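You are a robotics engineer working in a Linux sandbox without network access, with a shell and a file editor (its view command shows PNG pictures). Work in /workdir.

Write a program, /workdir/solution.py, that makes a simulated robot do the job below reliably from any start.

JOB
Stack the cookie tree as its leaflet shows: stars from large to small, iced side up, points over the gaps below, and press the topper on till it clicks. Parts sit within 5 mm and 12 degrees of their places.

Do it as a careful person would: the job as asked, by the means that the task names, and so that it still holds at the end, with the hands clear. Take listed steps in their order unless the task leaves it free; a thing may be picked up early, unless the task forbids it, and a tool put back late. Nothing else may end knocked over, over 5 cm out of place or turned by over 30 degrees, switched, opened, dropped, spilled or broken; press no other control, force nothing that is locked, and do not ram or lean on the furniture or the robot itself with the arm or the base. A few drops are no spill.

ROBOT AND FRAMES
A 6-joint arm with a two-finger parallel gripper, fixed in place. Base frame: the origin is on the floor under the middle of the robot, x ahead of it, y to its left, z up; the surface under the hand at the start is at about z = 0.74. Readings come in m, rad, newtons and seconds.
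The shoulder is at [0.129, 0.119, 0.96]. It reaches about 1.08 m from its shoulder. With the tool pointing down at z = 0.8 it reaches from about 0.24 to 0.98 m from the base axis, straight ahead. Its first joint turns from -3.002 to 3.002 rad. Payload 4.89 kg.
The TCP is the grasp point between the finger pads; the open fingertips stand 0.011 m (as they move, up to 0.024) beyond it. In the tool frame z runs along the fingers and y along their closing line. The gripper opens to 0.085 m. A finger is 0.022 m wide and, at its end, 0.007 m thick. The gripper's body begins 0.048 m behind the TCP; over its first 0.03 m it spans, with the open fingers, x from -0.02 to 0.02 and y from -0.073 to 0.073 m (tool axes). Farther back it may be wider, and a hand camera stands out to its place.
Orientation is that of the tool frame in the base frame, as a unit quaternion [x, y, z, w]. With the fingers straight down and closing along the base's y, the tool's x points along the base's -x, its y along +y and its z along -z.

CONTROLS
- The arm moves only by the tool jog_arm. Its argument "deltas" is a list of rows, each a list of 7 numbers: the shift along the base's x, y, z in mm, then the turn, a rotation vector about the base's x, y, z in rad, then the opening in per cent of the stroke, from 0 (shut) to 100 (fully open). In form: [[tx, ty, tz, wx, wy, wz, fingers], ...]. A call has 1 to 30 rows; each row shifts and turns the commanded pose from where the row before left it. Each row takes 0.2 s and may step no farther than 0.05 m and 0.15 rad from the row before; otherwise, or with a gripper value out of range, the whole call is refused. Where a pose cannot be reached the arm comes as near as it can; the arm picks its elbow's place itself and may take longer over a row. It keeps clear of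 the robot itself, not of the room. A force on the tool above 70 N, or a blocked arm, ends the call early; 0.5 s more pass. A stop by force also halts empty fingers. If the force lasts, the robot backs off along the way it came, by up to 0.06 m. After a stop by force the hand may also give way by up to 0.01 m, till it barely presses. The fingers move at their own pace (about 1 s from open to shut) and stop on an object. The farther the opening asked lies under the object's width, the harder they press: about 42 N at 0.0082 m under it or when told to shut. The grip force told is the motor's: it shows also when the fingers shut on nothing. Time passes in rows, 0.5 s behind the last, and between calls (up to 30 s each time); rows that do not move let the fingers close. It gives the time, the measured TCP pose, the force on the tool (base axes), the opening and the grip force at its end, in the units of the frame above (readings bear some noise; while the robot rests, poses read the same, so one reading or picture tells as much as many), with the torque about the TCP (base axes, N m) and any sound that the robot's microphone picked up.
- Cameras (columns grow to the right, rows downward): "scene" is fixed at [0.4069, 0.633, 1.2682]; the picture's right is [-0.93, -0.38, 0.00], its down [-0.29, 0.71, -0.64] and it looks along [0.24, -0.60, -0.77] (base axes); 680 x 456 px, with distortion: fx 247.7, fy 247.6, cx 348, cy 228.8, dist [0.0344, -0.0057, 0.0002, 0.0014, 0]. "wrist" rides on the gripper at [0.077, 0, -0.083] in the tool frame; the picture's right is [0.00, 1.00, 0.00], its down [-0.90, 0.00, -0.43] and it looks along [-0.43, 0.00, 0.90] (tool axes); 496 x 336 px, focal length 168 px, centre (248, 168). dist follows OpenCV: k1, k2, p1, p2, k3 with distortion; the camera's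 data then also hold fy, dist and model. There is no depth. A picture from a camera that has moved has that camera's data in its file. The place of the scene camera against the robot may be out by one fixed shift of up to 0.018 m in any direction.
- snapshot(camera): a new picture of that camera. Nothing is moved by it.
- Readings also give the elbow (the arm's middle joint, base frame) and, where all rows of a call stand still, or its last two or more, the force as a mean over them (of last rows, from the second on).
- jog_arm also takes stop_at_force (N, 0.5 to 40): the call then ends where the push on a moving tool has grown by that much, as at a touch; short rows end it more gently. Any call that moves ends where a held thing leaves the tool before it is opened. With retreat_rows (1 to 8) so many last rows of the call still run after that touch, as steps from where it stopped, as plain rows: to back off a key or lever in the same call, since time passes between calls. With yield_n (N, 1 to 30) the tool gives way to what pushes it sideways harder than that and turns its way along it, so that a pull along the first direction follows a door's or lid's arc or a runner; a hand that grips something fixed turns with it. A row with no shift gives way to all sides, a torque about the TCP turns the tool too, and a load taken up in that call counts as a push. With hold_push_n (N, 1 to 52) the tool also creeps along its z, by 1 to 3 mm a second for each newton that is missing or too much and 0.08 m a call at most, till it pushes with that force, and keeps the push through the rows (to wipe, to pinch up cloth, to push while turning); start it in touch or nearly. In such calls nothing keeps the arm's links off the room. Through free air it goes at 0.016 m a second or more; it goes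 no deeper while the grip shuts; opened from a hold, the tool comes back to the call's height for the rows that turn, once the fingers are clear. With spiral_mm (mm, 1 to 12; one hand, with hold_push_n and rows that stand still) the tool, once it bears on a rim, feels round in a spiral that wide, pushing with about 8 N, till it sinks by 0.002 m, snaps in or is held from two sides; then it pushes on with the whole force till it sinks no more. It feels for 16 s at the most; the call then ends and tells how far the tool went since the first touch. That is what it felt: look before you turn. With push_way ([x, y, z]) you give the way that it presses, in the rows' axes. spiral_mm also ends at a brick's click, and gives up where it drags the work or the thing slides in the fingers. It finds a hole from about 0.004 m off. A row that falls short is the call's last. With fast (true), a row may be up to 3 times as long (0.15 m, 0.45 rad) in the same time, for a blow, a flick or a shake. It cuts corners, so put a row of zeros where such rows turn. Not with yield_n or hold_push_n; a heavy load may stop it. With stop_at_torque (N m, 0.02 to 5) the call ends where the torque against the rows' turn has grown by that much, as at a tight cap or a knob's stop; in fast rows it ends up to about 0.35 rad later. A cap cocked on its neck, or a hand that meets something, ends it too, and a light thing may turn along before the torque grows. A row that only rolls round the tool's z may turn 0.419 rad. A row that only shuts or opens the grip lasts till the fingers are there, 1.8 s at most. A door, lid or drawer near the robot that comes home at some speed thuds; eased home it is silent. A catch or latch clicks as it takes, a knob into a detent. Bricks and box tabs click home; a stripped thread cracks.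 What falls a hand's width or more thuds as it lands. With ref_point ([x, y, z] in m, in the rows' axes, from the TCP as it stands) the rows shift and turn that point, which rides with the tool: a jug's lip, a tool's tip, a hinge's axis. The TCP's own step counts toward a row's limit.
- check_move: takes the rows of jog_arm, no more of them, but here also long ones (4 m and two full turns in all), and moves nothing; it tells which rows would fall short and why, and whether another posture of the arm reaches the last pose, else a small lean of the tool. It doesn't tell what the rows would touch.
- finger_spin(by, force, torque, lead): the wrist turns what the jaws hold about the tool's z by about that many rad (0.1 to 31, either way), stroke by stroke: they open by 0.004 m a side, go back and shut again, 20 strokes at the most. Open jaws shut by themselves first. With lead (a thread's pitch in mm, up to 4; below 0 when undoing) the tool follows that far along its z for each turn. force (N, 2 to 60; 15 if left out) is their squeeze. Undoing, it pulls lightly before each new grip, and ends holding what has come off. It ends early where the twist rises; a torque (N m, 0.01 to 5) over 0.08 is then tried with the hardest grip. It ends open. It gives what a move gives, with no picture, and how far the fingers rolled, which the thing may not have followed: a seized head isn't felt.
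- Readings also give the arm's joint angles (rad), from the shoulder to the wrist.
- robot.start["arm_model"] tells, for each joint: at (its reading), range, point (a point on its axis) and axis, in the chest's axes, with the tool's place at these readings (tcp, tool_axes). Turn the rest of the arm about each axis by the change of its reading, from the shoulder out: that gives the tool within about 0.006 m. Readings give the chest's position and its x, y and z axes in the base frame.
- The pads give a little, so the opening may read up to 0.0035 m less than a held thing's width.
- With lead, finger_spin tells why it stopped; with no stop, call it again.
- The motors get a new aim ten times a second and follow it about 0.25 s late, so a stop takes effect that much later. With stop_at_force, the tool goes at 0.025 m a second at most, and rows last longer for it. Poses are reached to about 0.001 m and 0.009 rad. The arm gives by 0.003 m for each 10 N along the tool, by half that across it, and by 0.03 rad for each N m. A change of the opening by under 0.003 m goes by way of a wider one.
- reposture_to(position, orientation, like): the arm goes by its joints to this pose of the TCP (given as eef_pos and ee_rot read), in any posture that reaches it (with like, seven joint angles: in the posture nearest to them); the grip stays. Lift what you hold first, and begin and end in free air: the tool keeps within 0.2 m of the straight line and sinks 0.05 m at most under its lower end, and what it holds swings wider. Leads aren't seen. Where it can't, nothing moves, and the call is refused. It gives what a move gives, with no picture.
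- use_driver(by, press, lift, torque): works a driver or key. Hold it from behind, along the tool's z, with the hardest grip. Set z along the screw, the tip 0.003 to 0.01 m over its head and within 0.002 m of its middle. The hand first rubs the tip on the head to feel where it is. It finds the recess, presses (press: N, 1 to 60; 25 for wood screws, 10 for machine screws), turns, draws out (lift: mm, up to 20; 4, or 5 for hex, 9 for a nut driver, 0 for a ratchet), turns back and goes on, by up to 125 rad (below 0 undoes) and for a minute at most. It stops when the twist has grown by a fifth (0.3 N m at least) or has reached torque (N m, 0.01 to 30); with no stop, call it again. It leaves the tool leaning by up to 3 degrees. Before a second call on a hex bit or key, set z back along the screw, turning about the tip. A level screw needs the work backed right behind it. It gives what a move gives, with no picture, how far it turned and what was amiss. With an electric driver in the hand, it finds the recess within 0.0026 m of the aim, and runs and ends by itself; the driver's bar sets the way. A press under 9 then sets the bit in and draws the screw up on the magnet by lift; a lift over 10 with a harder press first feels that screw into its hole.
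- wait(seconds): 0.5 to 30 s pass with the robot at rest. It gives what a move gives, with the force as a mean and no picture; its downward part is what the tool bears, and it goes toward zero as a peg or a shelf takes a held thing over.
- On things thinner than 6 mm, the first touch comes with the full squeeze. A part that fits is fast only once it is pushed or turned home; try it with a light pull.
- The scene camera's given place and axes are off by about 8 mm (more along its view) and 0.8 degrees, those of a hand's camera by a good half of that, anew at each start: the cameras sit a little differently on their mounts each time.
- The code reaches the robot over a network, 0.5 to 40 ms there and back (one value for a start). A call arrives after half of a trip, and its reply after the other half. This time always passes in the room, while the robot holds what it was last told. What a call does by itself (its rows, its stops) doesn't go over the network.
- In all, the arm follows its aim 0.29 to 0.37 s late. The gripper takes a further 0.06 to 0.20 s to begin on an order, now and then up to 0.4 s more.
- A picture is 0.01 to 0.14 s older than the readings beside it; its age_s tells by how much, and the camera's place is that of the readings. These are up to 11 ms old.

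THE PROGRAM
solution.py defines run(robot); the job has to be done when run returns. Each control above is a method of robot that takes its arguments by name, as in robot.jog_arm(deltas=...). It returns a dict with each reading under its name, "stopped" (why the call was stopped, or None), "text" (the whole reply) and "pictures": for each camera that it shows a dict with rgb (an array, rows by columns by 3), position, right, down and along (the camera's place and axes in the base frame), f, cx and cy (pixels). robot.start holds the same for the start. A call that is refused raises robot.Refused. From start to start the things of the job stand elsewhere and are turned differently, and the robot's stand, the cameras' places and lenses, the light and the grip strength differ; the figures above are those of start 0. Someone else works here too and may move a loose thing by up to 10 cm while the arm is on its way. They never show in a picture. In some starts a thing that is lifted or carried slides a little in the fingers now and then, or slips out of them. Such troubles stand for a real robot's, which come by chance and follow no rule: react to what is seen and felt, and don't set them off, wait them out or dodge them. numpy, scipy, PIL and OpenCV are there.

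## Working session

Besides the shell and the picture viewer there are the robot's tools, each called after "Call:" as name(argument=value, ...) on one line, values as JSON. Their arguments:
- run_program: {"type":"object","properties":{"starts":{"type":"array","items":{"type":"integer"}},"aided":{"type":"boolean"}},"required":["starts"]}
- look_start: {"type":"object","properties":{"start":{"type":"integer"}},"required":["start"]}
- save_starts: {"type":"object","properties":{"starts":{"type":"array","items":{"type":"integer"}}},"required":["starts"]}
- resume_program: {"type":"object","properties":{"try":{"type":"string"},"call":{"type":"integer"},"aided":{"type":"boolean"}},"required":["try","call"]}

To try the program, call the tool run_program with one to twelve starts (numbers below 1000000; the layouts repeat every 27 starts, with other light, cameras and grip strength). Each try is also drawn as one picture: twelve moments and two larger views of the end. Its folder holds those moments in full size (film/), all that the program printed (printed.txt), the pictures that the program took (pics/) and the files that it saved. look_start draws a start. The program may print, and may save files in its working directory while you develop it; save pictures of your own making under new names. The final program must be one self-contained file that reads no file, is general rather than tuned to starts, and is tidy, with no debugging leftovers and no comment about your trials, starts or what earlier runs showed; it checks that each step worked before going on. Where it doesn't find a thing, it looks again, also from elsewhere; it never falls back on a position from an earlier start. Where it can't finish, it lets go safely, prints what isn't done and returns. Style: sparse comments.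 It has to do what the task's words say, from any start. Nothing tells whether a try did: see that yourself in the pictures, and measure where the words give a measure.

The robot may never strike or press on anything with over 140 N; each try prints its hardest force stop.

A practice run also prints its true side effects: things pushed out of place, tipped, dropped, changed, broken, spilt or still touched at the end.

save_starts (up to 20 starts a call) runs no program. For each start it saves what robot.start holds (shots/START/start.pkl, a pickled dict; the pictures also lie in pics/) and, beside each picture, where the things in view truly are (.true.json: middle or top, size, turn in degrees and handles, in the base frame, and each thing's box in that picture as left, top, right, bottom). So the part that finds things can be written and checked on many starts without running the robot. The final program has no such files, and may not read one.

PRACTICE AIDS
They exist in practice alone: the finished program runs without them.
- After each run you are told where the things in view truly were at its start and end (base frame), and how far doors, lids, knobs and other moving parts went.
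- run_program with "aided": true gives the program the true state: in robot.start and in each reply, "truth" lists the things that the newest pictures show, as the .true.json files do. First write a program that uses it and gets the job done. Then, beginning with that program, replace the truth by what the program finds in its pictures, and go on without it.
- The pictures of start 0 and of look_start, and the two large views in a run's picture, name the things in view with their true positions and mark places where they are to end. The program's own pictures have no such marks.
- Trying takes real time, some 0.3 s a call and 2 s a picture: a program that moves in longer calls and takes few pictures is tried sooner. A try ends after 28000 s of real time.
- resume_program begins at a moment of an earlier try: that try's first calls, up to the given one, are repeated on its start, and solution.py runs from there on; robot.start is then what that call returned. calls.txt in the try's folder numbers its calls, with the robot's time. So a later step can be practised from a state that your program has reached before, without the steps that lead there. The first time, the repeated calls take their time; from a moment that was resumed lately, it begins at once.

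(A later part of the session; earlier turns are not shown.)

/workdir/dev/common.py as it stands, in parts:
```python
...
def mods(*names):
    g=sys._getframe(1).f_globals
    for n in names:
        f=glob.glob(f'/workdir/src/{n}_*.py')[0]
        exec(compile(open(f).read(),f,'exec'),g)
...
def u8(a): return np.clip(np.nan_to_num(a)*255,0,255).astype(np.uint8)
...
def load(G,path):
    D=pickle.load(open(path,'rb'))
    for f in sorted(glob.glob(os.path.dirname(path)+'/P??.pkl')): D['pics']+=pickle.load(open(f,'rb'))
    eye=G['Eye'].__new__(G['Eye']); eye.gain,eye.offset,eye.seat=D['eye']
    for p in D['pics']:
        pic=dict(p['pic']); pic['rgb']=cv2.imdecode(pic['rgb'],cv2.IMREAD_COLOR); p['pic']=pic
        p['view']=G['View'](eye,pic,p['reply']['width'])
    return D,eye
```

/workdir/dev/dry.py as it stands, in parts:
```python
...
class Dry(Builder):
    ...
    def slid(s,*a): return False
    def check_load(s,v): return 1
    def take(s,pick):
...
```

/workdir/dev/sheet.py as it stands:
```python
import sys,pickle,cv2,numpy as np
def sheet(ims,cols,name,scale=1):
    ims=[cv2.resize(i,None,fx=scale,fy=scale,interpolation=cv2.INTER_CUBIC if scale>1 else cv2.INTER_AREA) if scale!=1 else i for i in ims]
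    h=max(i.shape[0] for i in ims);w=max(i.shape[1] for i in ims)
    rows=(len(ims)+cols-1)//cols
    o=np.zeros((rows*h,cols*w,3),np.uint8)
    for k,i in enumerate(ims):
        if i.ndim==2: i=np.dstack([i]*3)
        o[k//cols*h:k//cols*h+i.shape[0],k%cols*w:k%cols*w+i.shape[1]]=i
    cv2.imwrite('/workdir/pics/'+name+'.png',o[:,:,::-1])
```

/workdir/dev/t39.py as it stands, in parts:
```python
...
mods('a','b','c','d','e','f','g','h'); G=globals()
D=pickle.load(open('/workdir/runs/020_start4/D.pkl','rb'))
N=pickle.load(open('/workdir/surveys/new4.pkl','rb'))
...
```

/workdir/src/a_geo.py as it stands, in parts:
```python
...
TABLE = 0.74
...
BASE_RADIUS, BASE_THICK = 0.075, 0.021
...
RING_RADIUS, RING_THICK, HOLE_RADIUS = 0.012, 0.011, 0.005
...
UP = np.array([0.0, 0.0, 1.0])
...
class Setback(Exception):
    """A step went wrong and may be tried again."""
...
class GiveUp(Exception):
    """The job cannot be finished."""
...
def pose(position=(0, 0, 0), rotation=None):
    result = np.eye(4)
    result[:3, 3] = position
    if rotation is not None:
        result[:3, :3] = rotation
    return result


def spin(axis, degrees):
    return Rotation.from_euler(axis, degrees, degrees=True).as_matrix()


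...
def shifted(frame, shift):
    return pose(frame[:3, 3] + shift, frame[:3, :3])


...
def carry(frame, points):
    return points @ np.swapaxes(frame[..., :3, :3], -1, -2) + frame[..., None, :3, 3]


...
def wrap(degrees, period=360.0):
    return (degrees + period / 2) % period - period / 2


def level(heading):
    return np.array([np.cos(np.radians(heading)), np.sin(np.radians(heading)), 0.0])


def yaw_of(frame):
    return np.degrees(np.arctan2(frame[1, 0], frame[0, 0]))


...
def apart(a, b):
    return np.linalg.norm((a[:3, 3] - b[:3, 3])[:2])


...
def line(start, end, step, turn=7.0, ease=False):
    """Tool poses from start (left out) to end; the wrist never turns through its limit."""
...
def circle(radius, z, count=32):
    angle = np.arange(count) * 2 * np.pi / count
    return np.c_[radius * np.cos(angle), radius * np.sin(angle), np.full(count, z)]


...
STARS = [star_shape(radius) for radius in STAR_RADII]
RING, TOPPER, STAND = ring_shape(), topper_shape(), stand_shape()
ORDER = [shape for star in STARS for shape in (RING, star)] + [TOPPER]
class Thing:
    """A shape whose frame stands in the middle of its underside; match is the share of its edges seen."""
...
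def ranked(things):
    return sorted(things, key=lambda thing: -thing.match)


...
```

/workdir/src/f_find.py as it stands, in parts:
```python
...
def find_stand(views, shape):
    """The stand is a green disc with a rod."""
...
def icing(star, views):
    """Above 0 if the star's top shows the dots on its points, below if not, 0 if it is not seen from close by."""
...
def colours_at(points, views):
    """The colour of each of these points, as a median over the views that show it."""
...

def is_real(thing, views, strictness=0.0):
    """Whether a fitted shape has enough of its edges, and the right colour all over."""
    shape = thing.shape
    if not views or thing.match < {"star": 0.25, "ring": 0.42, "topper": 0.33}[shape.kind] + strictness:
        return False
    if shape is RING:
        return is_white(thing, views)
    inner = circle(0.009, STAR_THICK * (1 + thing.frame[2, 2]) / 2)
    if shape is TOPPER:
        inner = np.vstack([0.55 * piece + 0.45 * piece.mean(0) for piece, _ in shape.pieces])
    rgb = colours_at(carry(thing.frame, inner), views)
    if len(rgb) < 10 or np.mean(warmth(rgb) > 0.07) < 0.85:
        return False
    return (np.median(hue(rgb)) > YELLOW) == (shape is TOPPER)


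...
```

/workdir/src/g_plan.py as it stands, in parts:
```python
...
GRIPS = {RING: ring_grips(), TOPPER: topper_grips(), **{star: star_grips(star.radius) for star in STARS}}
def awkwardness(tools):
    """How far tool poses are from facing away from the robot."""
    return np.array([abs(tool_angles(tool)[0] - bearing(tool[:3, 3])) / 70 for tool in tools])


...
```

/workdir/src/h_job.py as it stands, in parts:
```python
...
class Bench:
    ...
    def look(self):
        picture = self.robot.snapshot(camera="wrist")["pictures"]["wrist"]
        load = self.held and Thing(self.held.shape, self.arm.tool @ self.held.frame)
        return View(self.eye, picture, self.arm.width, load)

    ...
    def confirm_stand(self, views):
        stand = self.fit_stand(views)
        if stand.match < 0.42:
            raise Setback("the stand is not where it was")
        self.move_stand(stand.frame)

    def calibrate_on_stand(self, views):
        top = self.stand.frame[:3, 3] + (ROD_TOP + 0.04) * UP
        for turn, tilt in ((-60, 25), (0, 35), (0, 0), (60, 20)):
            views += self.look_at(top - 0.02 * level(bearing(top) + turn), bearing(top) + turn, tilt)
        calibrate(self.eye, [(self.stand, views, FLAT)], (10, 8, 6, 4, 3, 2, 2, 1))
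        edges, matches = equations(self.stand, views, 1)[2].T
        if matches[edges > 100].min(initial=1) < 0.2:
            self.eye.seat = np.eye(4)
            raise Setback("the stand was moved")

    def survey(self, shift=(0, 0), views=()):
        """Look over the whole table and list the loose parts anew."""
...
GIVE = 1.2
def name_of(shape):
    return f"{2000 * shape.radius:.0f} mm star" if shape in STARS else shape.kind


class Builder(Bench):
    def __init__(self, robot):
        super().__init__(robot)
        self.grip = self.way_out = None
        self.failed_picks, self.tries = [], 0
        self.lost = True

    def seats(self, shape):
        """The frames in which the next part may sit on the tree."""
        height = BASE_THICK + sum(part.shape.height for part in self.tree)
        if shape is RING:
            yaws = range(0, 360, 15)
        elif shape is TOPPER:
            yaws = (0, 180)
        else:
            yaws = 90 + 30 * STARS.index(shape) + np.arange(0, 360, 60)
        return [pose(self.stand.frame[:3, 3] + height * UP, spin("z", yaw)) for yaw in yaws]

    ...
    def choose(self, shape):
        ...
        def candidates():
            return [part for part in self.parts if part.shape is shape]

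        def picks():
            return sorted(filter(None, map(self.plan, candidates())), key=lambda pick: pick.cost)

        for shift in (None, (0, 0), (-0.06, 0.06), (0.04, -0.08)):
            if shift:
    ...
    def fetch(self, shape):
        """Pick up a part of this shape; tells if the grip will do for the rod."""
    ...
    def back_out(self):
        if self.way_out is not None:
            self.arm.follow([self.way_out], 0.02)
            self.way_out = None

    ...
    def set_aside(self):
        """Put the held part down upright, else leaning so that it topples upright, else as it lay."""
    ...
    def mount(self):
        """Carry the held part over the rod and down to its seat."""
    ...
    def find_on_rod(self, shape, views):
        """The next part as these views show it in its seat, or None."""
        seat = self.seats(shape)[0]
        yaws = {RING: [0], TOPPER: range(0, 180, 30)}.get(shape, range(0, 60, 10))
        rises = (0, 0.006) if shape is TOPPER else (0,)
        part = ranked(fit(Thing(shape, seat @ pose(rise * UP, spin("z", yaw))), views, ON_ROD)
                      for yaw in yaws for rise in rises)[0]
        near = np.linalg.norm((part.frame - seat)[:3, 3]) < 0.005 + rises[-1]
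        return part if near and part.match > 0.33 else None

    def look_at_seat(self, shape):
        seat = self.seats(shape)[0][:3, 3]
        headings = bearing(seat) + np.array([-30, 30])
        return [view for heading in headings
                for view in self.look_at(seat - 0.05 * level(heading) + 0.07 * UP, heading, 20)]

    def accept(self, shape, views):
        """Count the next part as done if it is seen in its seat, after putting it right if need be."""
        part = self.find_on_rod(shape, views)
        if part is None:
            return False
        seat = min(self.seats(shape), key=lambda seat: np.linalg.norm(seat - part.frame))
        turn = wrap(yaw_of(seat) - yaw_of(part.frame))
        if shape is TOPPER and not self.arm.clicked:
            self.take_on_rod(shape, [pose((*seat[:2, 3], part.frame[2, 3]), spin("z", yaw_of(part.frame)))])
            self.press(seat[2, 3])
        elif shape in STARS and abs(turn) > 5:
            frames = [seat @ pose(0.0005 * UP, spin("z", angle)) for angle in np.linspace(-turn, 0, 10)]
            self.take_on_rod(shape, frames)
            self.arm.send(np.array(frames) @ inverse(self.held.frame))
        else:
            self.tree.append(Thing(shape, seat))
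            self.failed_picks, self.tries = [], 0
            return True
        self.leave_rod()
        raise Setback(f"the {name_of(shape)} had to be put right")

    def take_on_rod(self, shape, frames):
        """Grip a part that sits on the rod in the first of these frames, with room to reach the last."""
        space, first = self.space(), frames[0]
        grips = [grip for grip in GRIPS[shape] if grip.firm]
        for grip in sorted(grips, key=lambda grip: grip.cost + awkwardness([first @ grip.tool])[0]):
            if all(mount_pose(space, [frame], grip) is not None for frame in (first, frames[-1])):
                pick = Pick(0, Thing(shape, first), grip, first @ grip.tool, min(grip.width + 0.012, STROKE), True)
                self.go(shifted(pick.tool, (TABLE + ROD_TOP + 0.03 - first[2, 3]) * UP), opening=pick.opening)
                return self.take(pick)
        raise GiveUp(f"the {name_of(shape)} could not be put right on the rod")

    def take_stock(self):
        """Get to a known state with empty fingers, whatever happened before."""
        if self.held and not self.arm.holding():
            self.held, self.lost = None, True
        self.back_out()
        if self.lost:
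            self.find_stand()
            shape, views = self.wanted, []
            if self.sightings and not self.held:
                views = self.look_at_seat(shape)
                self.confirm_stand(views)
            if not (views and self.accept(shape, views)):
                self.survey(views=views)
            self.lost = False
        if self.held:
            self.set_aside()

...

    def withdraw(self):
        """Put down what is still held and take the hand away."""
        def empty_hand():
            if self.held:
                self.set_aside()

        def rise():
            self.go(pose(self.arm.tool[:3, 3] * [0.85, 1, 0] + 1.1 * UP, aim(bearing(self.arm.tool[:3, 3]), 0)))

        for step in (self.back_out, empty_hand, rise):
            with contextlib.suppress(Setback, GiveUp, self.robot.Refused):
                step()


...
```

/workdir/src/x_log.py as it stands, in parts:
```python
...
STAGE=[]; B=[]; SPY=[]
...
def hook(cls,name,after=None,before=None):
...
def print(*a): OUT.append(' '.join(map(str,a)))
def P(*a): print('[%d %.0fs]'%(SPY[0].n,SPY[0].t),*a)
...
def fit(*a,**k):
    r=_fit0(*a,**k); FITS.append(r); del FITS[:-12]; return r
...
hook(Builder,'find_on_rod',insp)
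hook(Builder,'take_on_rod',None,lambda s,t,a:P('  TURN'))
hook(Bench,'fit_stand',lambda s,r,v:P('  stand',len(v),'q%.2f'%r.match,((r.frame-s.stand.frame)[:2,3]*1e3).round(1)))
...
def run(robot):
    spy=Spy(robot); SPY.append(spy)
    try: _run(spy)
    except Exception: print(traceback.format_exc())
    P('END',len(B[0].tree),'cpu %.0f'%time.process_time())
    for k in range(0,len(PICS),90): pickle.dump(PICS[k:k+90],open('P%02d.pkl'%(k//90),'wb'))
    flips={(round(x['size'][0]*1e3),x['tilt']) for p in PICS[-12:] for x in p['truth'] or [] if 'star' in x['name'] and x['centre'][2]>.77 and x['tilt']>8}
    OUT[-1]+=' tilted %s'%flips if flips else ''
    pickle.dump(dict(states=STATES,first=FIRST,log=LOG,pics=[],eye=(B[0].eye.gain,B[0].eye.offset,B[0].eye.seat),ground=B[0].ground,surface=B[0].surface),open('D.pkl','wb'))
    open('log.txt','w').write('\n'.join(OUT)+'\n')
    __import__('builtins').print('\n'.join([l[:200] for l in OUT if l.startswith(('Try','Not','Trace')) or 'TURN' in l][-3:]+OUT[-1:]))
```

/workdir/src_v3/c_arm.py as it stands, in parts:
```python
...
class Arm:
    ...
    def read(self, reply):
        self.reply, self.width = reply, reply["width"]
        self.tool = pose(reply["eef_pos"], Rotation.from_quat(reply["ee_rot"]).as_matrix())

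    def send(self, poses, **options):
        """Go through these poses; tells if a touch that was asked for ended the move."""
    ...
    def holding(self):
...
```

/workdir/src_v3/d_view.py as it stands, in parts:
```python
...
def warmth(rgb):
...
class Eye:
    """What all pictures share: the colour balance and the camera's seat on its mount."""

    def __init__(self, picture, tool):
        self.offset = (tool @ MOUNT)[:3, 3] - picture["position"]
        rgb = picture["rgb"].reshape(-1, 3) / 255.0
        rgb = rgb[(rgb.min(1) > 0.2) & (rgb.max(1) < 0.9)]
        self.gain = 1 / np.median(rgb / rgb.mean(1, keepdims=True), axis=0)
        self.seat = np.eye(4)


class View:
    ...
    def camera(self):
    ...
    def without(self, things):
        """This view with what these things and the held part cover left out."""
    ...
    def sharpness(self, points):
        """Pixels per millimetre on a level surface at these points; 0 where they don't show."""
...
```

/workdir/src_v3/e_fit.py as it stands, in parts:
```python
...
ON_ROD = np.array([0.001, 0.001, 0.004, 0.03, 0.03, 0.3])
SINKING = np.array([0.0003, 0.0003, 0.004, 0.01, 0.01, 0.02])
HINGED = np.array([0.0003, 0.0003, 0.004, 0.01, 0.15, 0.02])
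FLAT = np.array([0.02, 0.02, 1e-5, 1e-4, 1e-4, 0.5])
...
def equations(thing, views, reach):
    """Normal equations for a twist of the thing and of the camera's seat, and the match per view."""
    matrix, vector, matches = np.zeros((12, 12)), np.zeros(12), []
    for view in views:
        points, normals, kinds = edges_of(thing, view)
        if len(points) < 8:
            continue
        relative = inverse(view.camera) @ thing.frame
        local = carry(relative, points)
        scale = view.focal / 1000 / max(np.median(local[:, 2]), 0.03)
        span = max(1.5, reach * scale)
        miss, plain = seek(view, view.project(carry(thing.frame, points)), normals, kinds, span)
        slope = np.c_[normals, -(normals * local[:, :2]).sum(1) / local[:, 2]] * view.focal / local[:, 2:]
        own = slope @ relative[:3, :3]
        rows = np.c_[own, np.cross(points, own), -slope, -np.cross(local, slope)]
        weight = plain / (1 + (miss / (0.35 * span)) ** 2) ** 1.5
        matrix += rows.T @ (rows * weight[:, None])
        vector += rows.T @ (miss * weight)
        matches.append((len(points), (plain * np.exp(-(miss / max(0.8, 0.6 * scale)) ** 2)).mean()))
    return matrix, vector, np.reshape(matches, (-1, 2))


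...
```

```bash
cd /workdir && grep -v -E "touch|stand [12] q0.[5-9]|  load|let go|ADD|dropped on" runs/021_start4/log.txt | sed -E 's/(survey [0-9]+ [^)]*\)).*/\1/' | cut -c1-150
```

```text
[24 40s] survey 17 r(0.491,0.317,0.7409 l1 q0.89)
[30 64s]   take r(0.537,0.262,0.7401 l0 q0.82) TRUE d[ 0. -1.  1.] tilt 0 size 24
[38 74s]   fetched True style 34 24 1 ang [ 24. -34.   0.] w 0.0231 off [-0.2  0.   0.5]
   [39] ['heard: thud'] F[-0.5, 0.8, -0.1] w0.0352 z1.0214
[39 77s] DROP ring row 13 of 21 [0.693 0.186 1.021] stand [0.7   0.189]
[47 90s]   inspect False 2 r(0.700,0.189,0.7603 l0 q0.20) q0.20 dyaw -3.1 dz -0.7
[61 114s] survey 17 r(0.491,0.317,0.7402 l1 q0.91)
[67 155s]   take r(0.682,0.192,0.7621 l1 q0.87) TRUE d[-0. -0.  1.] tilt 0 size 24
[72 162s]   fetched True style 34 24 1 ang [ -1. -35.  -1.] w 0.0230 off [0.7 0.  0.1]
[86 193s]   inspect True 1 r(0.700,0.189,0.7622 l0 q0.75) q0.75 dyaw -1.1 dz 1.2
[93 208s]   take 114s(0.884,0.566,0.7481 l0 q0.77) TRUE d[ 0. -0.  0.] tilt 0 size 114
[99 217s]   fetched True style 20 61 1 ang [ 12. -20.  -0.] w 0.0608 off [-0.1  0.  -0.4]
   [100] ['heard: thud'] F[-0.5, 0.2, 0.5] w0.0723 z1.0198
[100 221s] DROP 114 mm star row 16 of 21 [0.709 0.208 1.02 ] stand [0.7   0.189]
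[108 233s]   inspect False 2 114s(0.700,0.190,0.7717 l1 q0.12) q0.12 dyaw -19.7 dz -0.3
[122 256s] survey 16 114s(0.688,0.255,0.7622 l0 q0.74)
[128 281s]   take 114s(0.688,0.255,0.7629 l0 q0.79) TRUE d[ 0. -1.  1.] tilt 0 size 114
[136 292s]   fetched True style 20 61 1 ang [ -2. -20.  -0.] w 0.0607 off [0.5 0.  1. ]
Trying again: there is no free way for the hand.
[142 307s]   aside 114s(0.438,0.440,0.7400 l0 q0.00)
[149 318s]   take 114s(0.438,0.440,0.7403 l0 q0.78) TRUE d[-0.  0.  0.] tilt 0 size 114
[154 326s]   fetched True style 20 61 1 ang [ 45. -20.  -0.] w 0.0609 off [0.5 0.  0.6]
[170 357s]   inspect True 1 114s(0.699,0.189,0.7743 l0 q0.70) q0.70 dyaw 0.1 dz 2.3
[177 373s]   take r(0.491,0.317,0.7401 l0 q0.86) TRUE d[ 0. -0.  1.] tilt 0 size 24
[181 380s]   fetched True style 34 24 1 ang [ 41. -34.   0.] w 0.0236 off [ 0.6  0.  -0.2]
[196 408s]   inspect True 1 r(0.700,0.189,0.7853 l0 q0.74) q0.74 dyaw 0.3 dz 1.3
[203 421s]   take 104s(0.886,-0.158,0.7484 l0 q0.80) TRUE d[ 0. -1.  0.] tilt 0 size 104
[208 429s]   fetched True style 20 56 1 ang [ 16. -20.  -0.] w 0.0561 off [-0.5  0.   0.3]
[209 434s] DROP 104 mm star row 19 of 19 [0.662 0.165 1.007] stand [0.7   0.189]
   [214] ['heard: thud'] F[0.0, 0.9, 0.4] w0.0851 z0.8646
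[217 447s]   inspect True 2 104s(0.701,0.189,0.7956 l0 q0.56) q0.56 dyaw 3.2 dz 0.6
[223 461s]   take r(0.629,0.569,0.7477 l0 q0.89) TRUE d[0. 0. 0.] tilt 0 size 24
[231 472s]   fetched True style 34 24 1 ang [ 51. -34.   0.] w 0.0241 off [ 0.2  0.  -1. ]
[241 494s]   inspect True 1 r(0.701,0.190,0.8073 l0 q0.69) q0.69 dyaw -4.6 dz 0.3
[248 507s]   take 94s(0.858,0.066,0.7484 l0 q0.82) TRUE d[ 0. -0.  0.] tilt 0 size 94
[256 517s]   fetched True style 20 51 1 ang [-22. -20.  -0.] w 0.0510 off [0.3 0.  1. ]
   [257] ['heard: thud'] F[-0.2, 0.2, -0.7] w0.0625 z1.0047
[257 520s] DROP 94 mm star row 9 of 16 [0.724 0.197 1.005] stand [0.701 0.19 ]
[265 532s]   inspect False 2 94s(0.700,0.190,0.8184 l1 q0.18) q0.18 dyaw 19.3 dz 0.4
[279 556s] survey 12 94s(0.784,0.177,0.7684 l153 q0.59)
[287 583s]   take 94s(0.780,0.178,0.7587 l23 q0.70) TRUE d[-0. -1.  0.] tilt 23 size 94
[295 593s]   fetched True style 20 51 3 ang [118. -36.  20.] w 0.0507 off [ 0.1  0.  -0.4]
[311 626s]   inspect True 1 94s(0.701,0.189,0.8188 l1 q0.57) q0.57 dyaw -0.1 dz 0.8
[318 641s]   take r(0.555,-0.159,0.7400 l1 q0.80) TRUE d[ 1. -0.  0.] tilt 0 size 24
[324 649s]   fetched True style 34 24 1 ang [-14. -34.   1.] w 0.0240 off [ 0.5  0.  -0.3]
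[325 650s] DROP ring row 5 of 16 [ 0.598 -0.033  0.881] stand [0.701 0.19 ]
[333 663s]   inspect False 2 r(0.701,0.190,0.8311 l0 q0.22) q0.22 dyaw 0.4 dz 1.1
[347 687s] survey 11 r(0.485,-0.152,0.7391 l1 q0.89)
[353 704s]   take r(0.590,0.239,0.7399 l0 q0.83) TRUE d[ 0. -0.  0.] tilt 0 size 24
[358 712s]   fetched True style 34 24 1 ang [ 21. -33.   0.] w 0.0223 off [-0.7  0.  -0.1]
[372 741s]   inspect True 1 r(0.700,0.190,0.8306 l0 q0.67) q0.67 dyaw 0.0 dz 0.6
[378 753s]   take 84s(0.737,0.399,0.7483 l0 q0.87) TRUE d[ 0. -0.  0.] tilt 0 size 84
[386 764s]   fetched True style 20 75 1 ang [ 10. -20.   0.] w 0.0746 off [0.1 0.  1.3]
   [387] ['heard: thud'] F[-0.1, 0.5, 1.3] w0.0852 z1.0103
[387 767s] DROP 84 mm star row 10 of 18 [0.677 0.23  1.01 ] stand [0.7   0.189]
[395 780s]   inspect False 2 84s(0.701,0.190,0.8403 l1 q0.15) q0.15 dyaw -10.7 dz -0.7
[409 804s] survey 9 84s(0.796,0.592,0.7452 l6 q0.58)
[417 827s]   take 84s(0.796,0.594,0.7574 l173 q0.69) TRUE d[ 0. -1.  0.] tilt 173 size 84
[421 834s]   fetched False style 43 46 1 ang [ 22. -40.  -9.] w 0.0459 off [0.9 0.  0.7]
[428 851s]   aside 84s(0.660,0.366,0.7480 l0 q0.00)
[435 866s]   take 84s(0.660,0.359,0.7481 l0 q0.88) TRUE d[ 0. -0.  0.] tilt 0 size 84
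[443 876s]   fetched True style 20 46 1 ang [ 30. -20.  -1.] w 0.0460 off [-0.7  0.   0.5]
[459 904s]   inspect True 1 84s(0.701,0.189,0.8414 l0 q0.66) q0.66 dyaw 0.3 dz 0.4
[466 918s]   take r(0.484,-0.151,0.7403 l0 q0.86) TRUE d[-0. -0.  1.] tilt 0 size 24
[474 928s]   fetched True style 27 24 1 ang [-25. -27.   0.] w 0.0236 off [-0.4  0.   1.3]
[485 949s]   inspect True 1 r(0.701,0.189,0.8531 l0 q0.74) q0.74 dyaw 1.0 dz 0.1
[491 961s]   take 74s(0.725,-0.140,0.7483 l0 q0.85) TRUE d[ 0. -0.  0.] tilt 0 size 74
[499 972s]   fetched True style 34 74 1 ang [-21. -34.   0.] w 0.0737 off [-1.6  0.   0.6]
   [500] ['heard: thud'] F[0.1, 0.1, 0.0] w0.0851 z0.9990
[500 975s] DROP 74 mm star row 10 of 20 [0.646 0.139 0.999] stand [0.701 0.19 ]
[508 986s]   inspect False 2 74s(0.701,0.190,0.8635 l1 q0.14) q0.14 dyaw -10.9 dz -0.5
[522 1009s] survey 8 74s(0.626,0.092,0.7471 l9 q0.74)
[528 1026s]   take 74s(0.625,0.091,0.7468 l9 q0.75) TRUE d[-1. -1.  1.] tilt 9 size 74
[536 1037s]   fetched True style 20 41 1 ang [ 59. -12.  -5.] w 0.0407 off [ 0.4  0.  -0.7]
[551 1064s]   inspect True 1 74s(0.701,0.190,0.8647 l0 q0.60) q0.60 dyaw 0.1 dz 0.7
[558 1078s]   take r(0.632,-0.195,0.7460 l29 q0.88) TRUE d[ 0. -0.  1.] tilt 28 size 24
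[564 1087s]   fetched True style 27 24 1 ang [-53.  -5.  19.] w 0.0229 off [-0.9  0.   0.2]
   [565] ['heard: thud'] F[0.7, 0.2, -1.0] w0.0352 z0.9658
[565 1091s] DROP ring row 15 of 24 [0.679 0.096 0.966] stand [0.701 0.19 ]
[573 1104s]   inspect True 2 r(0.700,0.191,0.8756 l1 q0.35) q0.35 dyaw 5.2 dz -0.4
[579 1115s]   take 64s(0.566,0.147,0.7405 l0 q0.69) TRUE d[ 0. -0.  1.] tilt 0 size 64
[587 1126s]   fetched True style 20 58 1 ang [ 16. -20.  -0.] w 0.0576 off [-0.1  0.  -0.1]
   [588] ['heard: thud'] F[-0.7, 0.5, -0.8] w0.0690 z1.0081
[588 1129s] DROP 64 mm star row 12 of 15 [0.686 0.19  1.008] stand [0.7  0.19]
[596 1141s]   inspect False 2 64s(0.700,0.190,0.8869 l0 q0.16) q0.16 dyaw 0.5 dz -0.1
[610 1164s] survey 6 64s(0.481,0.159,0.7401 l3 q0.59)
[618 1183s]   take 64s(0.482,0.159,0.7523 l179 q0.67) TRUE d[ 1. -0.  0.] tilt 180 size 64
[623 1191s]   fetched False style 43 36 1 ang [-16. -42.   0.] w 0.0361 off [0.3 0.  0.2]
[630 1207s]   aside 64s(0.666,-0.030,0.7480 l0 q0.00)
[637 1222s]   take 64s(0.662,-0.032,0.7484 l0 q0.83) TRUE d[ 1. -0.  0.] tilt 0 size 64
[643 1231s]   fetched True style 34 64 1 ang [ 15. -34.   0.] w 0.0636 off [1.1 0.  0.9]
[657 1257s]   inspect False 1 64s(0.701,0.189,0.8860 l0 q0.23) q0.23 dyaw -21.1 dz -1.0
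[664 1269s]   inspect False 2 64s(0.701,0.190,0.8875 l0 q0.20) q0.20 dyaw -11.2 dz 0.5
[678 1293s] survey 6 64s(0.968,0.035,0.7770 l62 q0.30)
Trying again: the 64 mm star is not where it was.
[696 1335s] survey 6 64s(0.935,0.117,0.8234 l97 q0.46)
Trying again: the 64 mm star is not where it was.
[715 1382s] survey 6 64s(0.938,0.103,0.8299 l84 q0.45)
Trying again: the 64 mm star is not where it was.
[734 1430s] survey 5 r(0.687,0.067,0.7483 l1 q0.90)
[748 1455s] survey 6 64s(0.951,0.129,0.8011 l72 q0.39)
[766 1494s] survey 5 r(0.687,0.067,0.7481 l1 q0.89)
Not done: no 64 mm star was found within reach. Not on the tree: 64 mm star, ring, 54 mm star, ring, 44 mm star, topper.
[767 1499s] END 11 cpu 171
```

```bash
cd /workdir && cat > dev/t40.py <<'EOF'
from common import *
mods('a','b','c','d','e','f','g','h'); G=globals()
def crisp(rgb):
    g=rgb.mean(2).astype(np.float32)
    grad=np.hypot(cv2.Sobel(g,-1,1,0),cv2.Sobel(g,-1,0,1))/8
    k=np.ones((9,9)); rng=cv2.dilate(g,k)-cv2.erode(g,k)
    m=rng>np.percentile(rng,93)
    return np.median((cv2.dilate(grad,np.ones((3,3)))/np.maximum(rng,1e-3))[m&(cv2.dilate(grad,np.ones((3,3)))==cv2.dilate(grad,k))])
out=[]
for s in [0,1,2,3,4,6,7,8,9,10,11,12,15,16,17,18,19,20,21,22,23,24,25,26]:
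    D,eye=load(G,f'surveys/{s}.pkl'); st=Thing(STAND,D['first']['stand'])
    V=[p['view'] for p in D['pics']]
    m=[fit(st,[v],FLAT).match for v in V[-4:]]
    bad=[fit(Thing(STAND,shifted(st.frame,.025*level(a))),V[-3:-1],FLAT,(12,9,6,4,3,2,2,1,1)) for a in range(0,360,60)]
    bad=max([b.match for b in bad if apart(b.frame,st.frame)>.003]+[0])
    g=V[0].rgb.mean(2); noise=np.median(np.abs(g-cv2.blur(g,(3,3))))*255
    out.append((crisp(V[0].rgb),s,np.round(m,2),round(bad,2),round(float(noise),2),round(float(np.median(g)),2)))
for o in sorted(out,key=lambda o:o[0]): print('%.3f'%o[0],*o[1:])
D,eye=load(G,'runs/021_start6/D.pkl')
cv2.imwrite('pics/s6.png',np.hstack([u8(p['view'].rgb) for p in D['pics'] if p['n'] in (30,28,43,45)][-3:])[...,::-1])
EOF
python dev/t40.py
```

```text
0.367 6 [0.4  0.41 0.39 0.46] 0.18 0.53 0.44
0.375 17 [0.38 0.38 0.39 0.44] 0.09 0.54 0.42
0.391 21 [0.4  0.43 0.46 0.49] 0.21 0.59 0.49
0.394 3 [0.33 0.41 0.41 0.5 ] 0.14 0.56 0.41
0.411 18 [0.43 0.45 0.46 0.45] 0.19 0.55 0.42
0.418 12 [0.38 0.48 0.48 0.49] 0.2 0.53 0.42
0.424 20 [0.5  0.5  0.48 0.54] 0.23 0.56 0.4
0.424 24 [0.42 0.49 0.47 0.54] 0.23 0.55 0.33
0.428 11 [0.55 0.61 0.59 0.64] 0.28 0.67 0.43
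0.431 1 [0.49 0.5  0.46 0.5 ] 0.22 0.52 0.49
0.440 4 [0.51 0.64 0.6  0.57] 0.31 0.66 0.4
0.443 25 [0.46 0.53 0.5  0.57] 0.23 0.56 0.48
0.446 9 [0.52 0.59 0.55 0.57] 0.28 0.59 0.37
0.452 23 [0.57 0.59 0.56 0.64] 0.2 0.62 0.44
0.453 26 [0.53 0.57 0.54 0.59] 0.26 0.57 0.42
0.456 2 [0.52 0.56 0.55 0.6 ] 0.23 0.61 0.45
0.457 22 [0.51 0.55 0.51 0.58] 0.25 0.59 0.43
0.457 16 [0.55 0.62 0.59 0.58] 0.28 0.62 0.41
0.460 10 [0.58 0.63 0.62 0.62] 0.3 0.71 0.45
0.462 7 [0.45 0.51 0.49 0.55] 0.11 0.59 0.41
0.462 19 [0.57 0.6  0.54 0.6 ] 0.2 0.63 0.43
0.463 0 [0.53 0.63 0.56 0.61] 0.23 0.67 0.48
0.465 8 [0.51 0.54 0.53 0.55] 0.24 0.59 0.44
0.471 15 [0.56 0.5  0.5  0.57] 0.26 0.59 0.41
```

View /workdir/pics/s6.png

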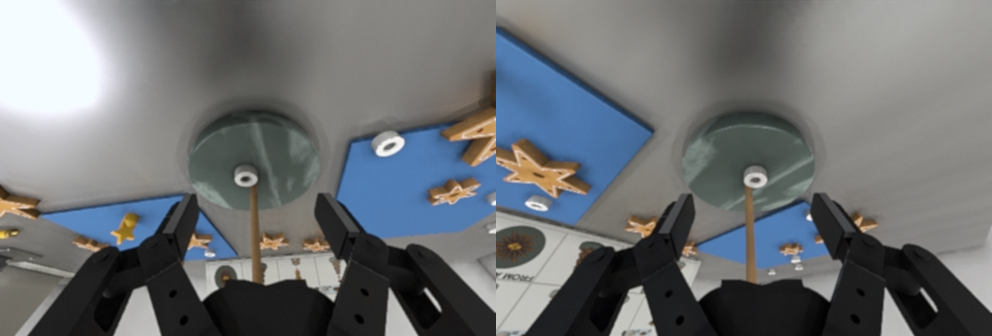

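```bash
cd /workdir && cat > dev/t41.py <<'EOF'
from common import *
mods('a','b','c','d','e','f','g','h'); G=globals()
def seat(stand,k): return pose(stand[:3,3]+(BASE_THICK+sum(s.height for s in ORDER[:k]))*UP)
def meas(fr,views,stand):
    ring=fit(Thing(RING,fr),views,ON_ROD)
    clear=[v.without([Thing(STAND,stand)]) for v in views]
    top=colours_at(carry(ring.frame,circle(.0085,RING_THICK,24)),clear); ground=colours_at(carry(fr,circle(.02,0,24)),clear)
    return ring.match,len(top),np.mean(np.abs(warmth(top))<.07),np.percentile(top[:,2],30)/np.median(ground[:,2]),np.percentile(top[:,2],30)
R=[]
for run in ('020_start0','020_start16','020_start4','019_start9','019_start16','021_start4','021_start6'):
    D,eye=load(G,f'/workdir/runs/{run}/D.pkl')
    for p in D['pics']:
        st=p['stage']
        if p['held'] or p['stand'] is None or not p['truth']: continue
        if not(st==['add'] or (set(st)=={'take_stock'} and p['view'].camera[2,3]<1.16)): continue
        k=p['level']+p['level']%2
        if k>14 or (p['level']%2 and st!=['add']): continue
        fr=seat(p['stand'],k)
        if p['view'].sharpness((fr[:3,3]+[-.01,0,.011])[None])[0]<.5: continue
        there=(st==['add'] and p['level']%2==0) if 'start9' not in run and '019' not in run else None
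        seen=any('ring' in t['name'] and np.linalg.norm(np.array(t['centre'])-fr[:3,3]-.0055*UP)<.004 for t in p['truth'])
        if there is None: there=seen
        R.append((there or seen,k==0,st==['add'],*meas(fr,[p['view']],p['stand']),p['n']))
R=np.array(R,float)
for a in (1,0):
  for first in (1,0):
    for add in (1,0):
        x=R[(R[:,0]==a)&(R[:,1]==first)&(R[:,2]==add)]
        if len(x): print('there',a,'first',first,'post',add,len(x),*[np.percentile(x[:,c],[0,50,100]).round(2) for c in range(3,8)])
EOF
python dev/t41.py; cat > dev/t42.py <<'EOF'
from common import *
mods('a','b','c','d','e','f','g','h'); G=globals()
def seat(stand,k,yaw): return pose(stand[:3,3]+(BASE_THICK+sum(s.height for s in ORDER[:k]))*UP,spin('z',yaw))
TURNING=np.array([.0007,.0007,.001,.01,.01,.1])
def check(D,ns,level):
    ps=[p for p in D['pics'] if p['n'] in ns]; stand=ps[-1]['stand']; V=[p['view'] for p in ps]
    tr={}
    for p in D['pics']:
        if ns[0]-3<=p['n']<=ns[-1]+14:
            for t in p['truth']:
                if 'star' in t['name'] and t['centre'][2]>.77: tr[int(round((.114-t['size'][0])/.01))]=t['yaw']
    over=[Thing(STAND,stand)]; out=[]
    for k in range(level-1,-1,-1):
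        S=ORDER[k]
        if S is RING: over.append(Thing(RING,seat(stand,k,0))); continue
        i=STARS.index(S); y0=90+30*i; clear=[v.without(over) for v in V]
        fs=ranked(fit(Thing(S,seat(stand,k,y0+d)),clear,TURNING,(3,2,1,1)) for d in range(0,60,10))
        b=fs[0]; other=max([f.match for f in fs if abs(wrap(yaw_of(f.frame)-yaw_of(b.frame),60))>6]+[0])
        out.append('%d: %.0f(%s) q%.2f/%.2f n%d'%(i,wrap(yaw_of(b.frame)-y0,60),'%.0f'%wrap(tr[i]-y0,60) if i in tr else '?',b.match,other,equations(b,clear,1)[2][:,0].sum()))
        over.append(b)
    print(ns,' | '.join(out[::-1]))
D,eye=load(G,'/workdir/runs/021_start4/D.pkl')
for ns,l in (((263,265),5),((331,333),6),((393,395),7),((506,508),9),((571,573),10),((594,596),10)): check(D,ns,l)
D,eye=load(G,'/workdir/runs/020_start4/D.pkl'); print([p['n'] for p in D['pics'] if 400<p['n']<424])
check(D,(416,),16)
EOF
python dev/t42.py
```

```text
(263, 265) 0: -0(0) q0.60/0.15 n160 | 1: 11(13) q0.37/0.25 n464
(331, 333) 0: 1(0) q0.22/0.19 n152 | 1: 11(18) q0.23/0.19 n143 | 2: -10(0) q0.24/0.23 n439
(393, 395) 0: 1(0) q0.23/0.20 n147 | 1: 10(18) q0.25/0.24 n137 | 2: 10(-4) q0.27/0.25 n355
(506, 508) 0: -0(0) q0.21/0.17 n115 | 1: 20(18) q0.26/0.25 n95 | 2: -10(-4) q0.28/0.27 n124 | 3: -10(0) q0.23/0.21 n273
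(571, 573) 0: 0(0) q0.18/0.14 n112 | 1: 20(18) q0.29/0.25 n121 | 2: 10(-4) q0.29/0.27 n104 | 3: -10(0) q0.28/0.25 n103 | 4: 19(0) q0.20/0.20 n277
(594, 596) 0: 10(0) q0.15/0.14 n107 | 1: -30(18) q0.28/0.28 n103 | 2: 9(-4) q0.28/0.24 n106 | 3: -11(0) q0.31/0.25 n84 | 4: 21(3) q0.23/0.22 n269
[408, 411, 416, 419, 421, 423]
(416,) 0: 1(1) q0.56/0.16 n58 | 1: -0(1) q0.53/0.28 n55 | 2: 1(0) q0.50/0.34 n54 | 3: 1(0) q0.42/0.31 n52 | 4: -0(0) q0.34/0.32 n28 | 5: 1(1) q0.44/0.27 n45 | 6: 1(0) q0.48/0.18 n38 | 7: 1(?) q0.66/0.24 n90
numpy/_core/fromnumeric.py:3860: RuntimeWarning: Mean of empty slice.
  return _methods._mean(a, axis=axis, dtype=dtype,
numpy/_core/_methods.py:144: RuntimeWarning: invalid value encountered in scalar divide
  ret = ret.dtype.type(ret / rcount)
Traceback (most recent call last):
  File "/workdir/dev/t41.py", line 23, in <module>
    R.append((there or seen,k==0,st==['add'],*meas(fr,[p['view']],p['stand']),p['n']))
                                              ~~~~^^^^^^^^^^^^^^^^^^^^^^^^^^^
  File "/workdir/dev/t41.py", line 8, in meas
    return ring.match,len(top),np.mean(np.abs(warmth(top))<.07),np.percentile(top[:,2],30)/np.median(ground[:,2]),np.percentile(top[:,2],30)
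                                                                ~~~~~~~~~~~~~^^^^^^^^^^^^^
IndexError: index -1 is out of bounds for axis 0 with size 0
```

```bash
cd /workdir && sed -i "s/stand=ps\[-1\]\['stand'\]; V/stand=[p for p in D['pics'] if p['n']>ns[-1]][0]['stand']; V/" dev/t42.py && python dev/t42.py; python - <<'EOF'
s=open('/workdir/dev/t41.py').read()
s=s.replace("    return ring.match,","    if len(top)<3 or len(ground)<3: return ring.match,len(top),np.nan,np.nan,np.nan\n    return ring.match,")
s=s.replace("        fr=seat(p['stand'],k)","        if st!=['add']: p['stand']=pose(np.r_[[t for t in p['truth'] if 'stand' in t['name']][0]['centre'][:2],TABLE])\n        fr=seat(p['stand'],k)")
s=s.replace("np.percentile(x[:,c],[0,50,100])","np.nanpercentile(x[:,c],[0,50,100])")
open('/workdir/dev/t41.py','w').write(s)
EOF
python dev/t41.py 2>&1 | tail -12
```

```text
(263, 265) 0: -0(0) q0.59/0.15 n165 | 1: 12(13) q0.46/0.19 n457
(331, 333) 0: -0(0) q0.66/0.17 n156 | 1: 19(18) q0.49/0.26 n147 | 2: -0(0) q0.62/0.25 n409
(393, 395) 0: -1(0) q0.67/0.18 n146 | 1: 19(18) q0.46/0.28 n129 | 2: -2(-4) q0.45/0.17 n366
(506, 508) 0: -0(0) q0.63/0.18 n118 | 1: 19(18) q0.45/0.28 n118 | 2: -1(-4) q0.33/0.27 n114 | 3: 1(0) q0.60/0.18 n292
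(571, 573) 0: 0(0) q0.57/0.16 n108 | 1: 19(18) q0.40/0.28 n108 | 2: -1(-4) q0.35/0.29 n106 | 3: 1(0) q0.42/0.25 n119 | 4: -0(0) q0.67/0.32 n297
(594, 596) 0: 0(0) q0.60/0.15 n100 | 1: 19(18) q0.42/0.31 n106 | 2: -0(-4) q0.29/0.28 n100 | 3: 0(0) q0.48/0.23 n110 | 4: 2(3) q0.61/0.17 n277
[408, 411, 416, 419, 421, 423]
(416,) 0: 1(1) q0.56/0.16 n58 | 1: -0(1) q0.53/0.28 n55 | 2: 1(0) q0.50/0.34 n54 | 3: 1(0) q0.42/0.31 n52 | 4: -0(0) q0.34/0.32 n28 | 5: 1(1) q0.44/0.27 n45 | 6: 1(0) q0.48/0.18 n38 | 7: 1(?) q0.66/0.24 n90
numpy/lib/_nanfunctions_impl.py:1406: RuntimeWarning: All-NaN slice encountered
  return _nanquantile_unchecked(
there 1 first 1 post 1 6 [0.72 0.75 0.76] [0. 0. 3.] [1. 1. 1.] [2.37 2.37 2.37] [0.56 0.56 0.56]
there 1 first 0 post 1 39 [0.42 0.69 0.76] [0. 0. 3.] [1. 1. 1.] [2.56 2.59 2.61] [0.57 0.58 0.59]
there 1 first 0 post 0 4 [0.68 0.74 0.75] [0. 0. 1.] [nan nan nan] [nan nan nan] [nan nan nan]
there 0 first 1 post 0 20 [0.11 0.15 0.27] [0. 0. 0.] [nan nan nan] [nan nan nan] [nan nan nan]
there 0 first 0 post 1 38 [0.15 0.24 0.36] [0. 0. 3.] [0. 0. 0.] [0.75 0.81 0.91] [0.17 0.18 0.2 ]
there 0 first 0 post 0 4 [0.23 0.29 0.34] [0. 0. 0.] [nan nan nan] [nan nan nan] [nan nan nan]
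```

```bash
cd /workdir && sed -i "s/    clear=\[v.without(\[Thing(STAND,stand)\]) for v in views\]/    clear=views/; s/np.percentile(top\[:,2\],30)/np.percentile(top[:,2],50)/g" dev/t41.py && python dev/t41.py 2>&1 | tail -7
```

```text
there 1 first 1 post 1 6 [0.72 0.75 0.76] [24. 24. 24.] [0.83 0.85 0.88] [2.25 2.33 2.38] [0.52 0.54 0.74]
there 1 first 0 post 1 39 [0.42 0.69 0.76] [24. 24. 24.] [0.79 0.83 1.  ] [1.62 2.37 2.8 ] [0.49 0.55 0.84]
there 1 first 0 post 0 4 [0.68 0.74 0.75] [24. 24. 24.] [0.83 0.83 0.88] [2.08 2.22 2.42] [0.56 0.59 0.6 ]
there 0 first 1 post 0 20 [0.11 0.15 0.27] [24. 24. 24.] [0.71 0.83 0.88] [0.71 0.95 1.3 ] [0.2  0.28 0.42]
there 0 first 0 post 1 38 [0.15 0.24 0.36] [24. 24. 24.] [0.   0.   0.67] [0.7  0.87 1.45] [0.16 0.21 0.32]
there 0 first 0 post 0 4 [0.23 0.29 0.34] [24. 24. 24.] [0.04 0.08 0.12] [0.84 0.86 0.92] [0.19 0.21 0.23]
```

```bash
cd /workdir && python - <<'EOF'
def sub(path,old,new):
    s=open(path).read(); assert s.count(old)==1,(path,old,s.count(old)); open(path,'w').write(s.replace(old,new))
sub('src/d_view.py','''    """What all pictures share: the colour balance and the camera's seat on its mount."""''','''    """What all pictures share: colour balance, how keen edges look, and the camera's seat on its mount."""''')
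sub('src/d_view.py','''        self.seat = np.eye(4)
''','''        self.seat, self.keen = np.eye(4), 1.0
''')
sub('src/e_fit.py','''        matches.append((len(points), (plain * np.exp(-(miss / max(0.8, 0.6 * scale)) ** 2)).mean()))''',
'''        matches.append((len(points), (plain * np.exp(-(miss / max(0.8, 0.6 * scale)) ** 2)).mean() / view.eye.keen))''')
sub('src/e_fit.py','''SINKING =''','''TURNING = np.array([0.0007, 0.0007, 0.001, 0.01, 0.01, 0.1])
SINKING =''')
sub('src/f_find.py','''def is_real(''','''def ring_shows(seat, views):
    """Whether the place of a ring on the rod is colourless, and lighter than what it would lie on."""
    top = colours_at(carry(seat, circle(0.0085, RING_THICK)), views)
    below = colours_at(carry(seat, circle(0.02, 0)), views)
    return (min(len(top), len(below)) > 4 and np.mean(np.abs(warmth(top)) < 0.07) > 0.6
            and np.median(top[:, 2]) > 1.4 * np.median(below[:, 2]))


def is_real(''')
H='src/h_job.py'
sub(H,'''            raise Setback("the stand was moved")
''','''            raise Setback("the stand was moved")
        self.eye.keen = np.clip(matches[-4:].mean() / 0.58, 0.55, 1)
''')
sub(H,'''        self.failed_picks, self.tries = [], 0
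        self.lost = True

    def seats''','''        self.failed_picks, self.tries, self.surplus = [], 0, 0
        self.lost, self.shaken = True, False
        self.turn = 90.0

    def seats''')
sub(H,'''            yaws = (0, 180)
        else:
            yaws = 90 + 30 * STARS.index(shape) + np.arange(0, 360, 60)
''','''            yaws = self.turn + np.array([-90, 90])
        else:
            yaws = self.turn + 30 * STARS.index(shape) + np.arange(0, 360, 60)
''')
sub(H,'''        def picks():
            return sorted(filter(None, map(self.plan, candidates())), key=lambda pick: pick.cost)
''','''        def picks():
            return sorted(filter(None, map(self.plan, candidates())),
                          key=lambda pick: (apart(pick.part.frame, self.stand.frame) > BASE_RADIUS, pick.cost))
''')
sub(H,'''        return part if near and part.match > 0.33 else None
''','''        shows = ring_shows(seat, views) if shape is RING else shape is TOPPER or icing(part, views) >= 0
        return part if near and shows and part.match > 0.33 else None
''')
sub(H,'''        elif shape in STARS and abs(turn) > 5:''','''        elif shape in STARS and abs(turn) > 4.5:''')
sub(H,'''        grips = [grip for grip in GRIPS[shape] if grip.firm]
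        for grip in sorted(grips, key=lambda grip: grip.cost + awkwardness([first @ grip.tool])[0]):
''','''        grips = [grip for grip in GRIPS[shape] if (first @ grip.tool)[2, 2] < -0.45]
        for grip in sorted(grips, key=lambda grip: (not grip.firm, grip.cost + awkwardness([first @ grip.tool])[0])):
''')
s=open(H).read()
a=s.index('    def take_stock(self):'); b=s.index('    def withdraw(self):')
s=s[:a]+'''    def take_off(self, part):
        """Lift a part off the rod."""
        self.lost = True
        self.take_on_rod(part.shape, [part.frame])
        self.arm.send(line(self.arm.target, self.way_out, 0.006), yield_n=GIVE)
        self.back_out()
        self.lost = False

    def check_tree(self):
        """Measure how the stars are turned; tells how many parts must come off to reach one that is wrong."""
        self.lost = True
        views = self.look_at_seat(self.wanted)
        self.confirm_stand(views)
        self.lost = self.shaken = False
        for k in reversed(range(1, len(self.tree), 2)):
            star, clear = self.tree[k], [view.without([self.stand] + self.tree[k + 1:]) for view in views]
            fits = [fit(Thing(star.shape, star.frame @ pose(rotation=spin("z", turn))), clear, TURNING, (3, 2, 1, 1))
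                    for turn in range(0, 60, 10)]
            fits[0].match += 0.07
            star.frame = pose(star.frame[:3, 3], spin("z", yaw_of(ranked(fits)[0].frame)))
        turns = np.array([yaw_of(star.frame) - 30 * k - self.turn for k, star in enumerate(self.tree[1::2])])
        if abs(shift := wrap(turns[0], 60)) > 5:
            self.turn, turns = self.turn + shift, turns - shift
        wrong = np.maximum(np.abs(wrap(turns, 60)), np.abs(wrap(np.diff(turns, prepend=0), 60))) > 8
        return len(self.tree) - 2 * wrong.argmax() - 1 if wrong.any() else 0

    def take_stock(self):
        """Get to a known state with empty fingers, whatever happened before."""
        if self.held and not self.arm.holding():
            self.held, self.lost = None, True
        self.back_out()
        if self.lost:
            self.find_stand()
            shape, views = self.wanted, []
            if self.sightings and not self.held:
                self.shaken = True
                views = self.look_at_seat(shape)
                self.confirm_stand(views)
            if not (views and self.accept(shape, views)):
                self.survey(views=views)
            self.lost = False
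        if self.held:
            self.set_aside()

    def add(self, shape):
        if self.fetch(shape):
            self.mount()
            self.lost = True
            self.lost = not self.accept(shape, [self.look()])

    def go_on(self):
        """Put the next part on the tree, or take one off that is in the way."""
        shape = self.wanted
        if len(self.tree) > 1 and not self.surplus and (shape is TOPPER or self.shaken and not self.tries):
            self.surplus = self.check_tree()
        stuck = [part for part in self.parts if apart(part.frame, self.stand.frame) < 0.008]
        if stuck:
            self.parts.remove(stuck[0])
            self.take_off(stuck[0])
        elif self.surplus:
            self.surplus -= 1
            self.take_off(self.tree.pop())
        else:
            self.add(shape)

    def build(self):
        for _ in range(150):
            done = len(self.tree)
            if done == len(ORDER):
                return
            if self.tries == 12:
                break
            try:
                self.take_stock()
                if len(self.tree) == done:
                    self.go_on()
            except Setback as why:
                print(f"Trying again: {why}.")
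            self.tries += len(self.tree) == done
        raise GiveUp(f"the {name_of(self.wanted)} could not be put on")

'''+s[b:]
s=s.replace('''            self.failed_picks, self.tries = [], 0
            return True''','''            self.failed_picks, self.tries, self.surplus = [], 0, 0
            return True''')
open(H,'w').write(s)
sub('dev/common.py',"eye.gain,eye.offset,eye.seat=D['eye']","eye.gain,eye.offset,eye.seat=D['eye'][:3]; eye.keen=D['eye'][3] if len(D['eye'])>3 else 1.")
sub('src/x_log.py',"B[0].eye.seat),ground","B[0].eye.seat,B[0].eye.keen),ground")
sub('src/x_log.py',"hook(Builder,'take_on_rod',None,lambda s,t,a:P('  TURN'))","""hook(Builder,'take_on_rod',None,lambda s,t,a:P('  TURN' if 'take_off' not in STAGE else '  OFF',name_of(t)))
hook(Builder,'take_off')
def treeinfo(s,r):
    tr={int(round((.114-x['size'][0])/.01)):x['yaw'] for p in PICS[-2:] for x in p['truth'] or [] if 'star' in x['name'] and x['centre'][2]>.77}
    P('  tree surplus',r,'turn %.0f'%s.turn,' '.join('%.0f(%s)'%(wrap(yaw_of(t.frame)-30*k-s.turn,60),'%.0f'%wrap(tr[k]-30*k-s.turn,60) if k in tr else '?') for k,t in enumerate(s.tree[1::2])))
hook(Builder,'check_tree',treeinfo)
hook(Bench,'calibrate_on_stand',lambda s,r,v:P('keen %.2f'%s.eye.keen))""")
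EOF
cat > dev/t43.py <<'EOF'
from common import *
mods('a','b','c','d','e','f','g','h'); G=globals()
for run in ('020_start0','020_start16','021_start4'):
    D,eye=load(G,f'/workdir/runs/{run}/D.pkl'); out=[]
    for p in D['pics']:
        if p['stage']==['add'] and p['level']%2:
            k=p['level']; S=ORDER[k]; v=p['view']
            seat=pose(p['stand'][:3,3]+(BASE_THICK+sum(s.height for s in ORDER[:k]))*UP)
            t=ranked(fit(Thing(S,seat@pose(rotation=spin('z',y))),[v],ON_ROD) for y in range(0,60,10))[0]
            out.append('%.1f'%(1000*icing(t,[v])))
    print(run,*out)
EOF
python dev/t43.py; sed -i 's/    def check_load(s,v): return 1/    def check_load(s,v): return 1\n    def check_tree(s): return 0/' dev/dry.py; python dev/dry.py 23 1
```

```text
020_start0 -1.3 1.0 -10.1 0.7 5.7 8.2 15.9 11.7
020_start16 -0.8 -0.9 -0.2 3.3 2.7 9.4 9.1 10.1
021_start4 5.2 5.9 6.4 7.2 6.7
23 17 t610 cpu19 single 0 SURVEY rin:20/1<100> top:-52/1<-88> ASIDE top:0/19
1 17 t570 cpu18 single 0 SURVEY rin:0/3 top:0/19
```

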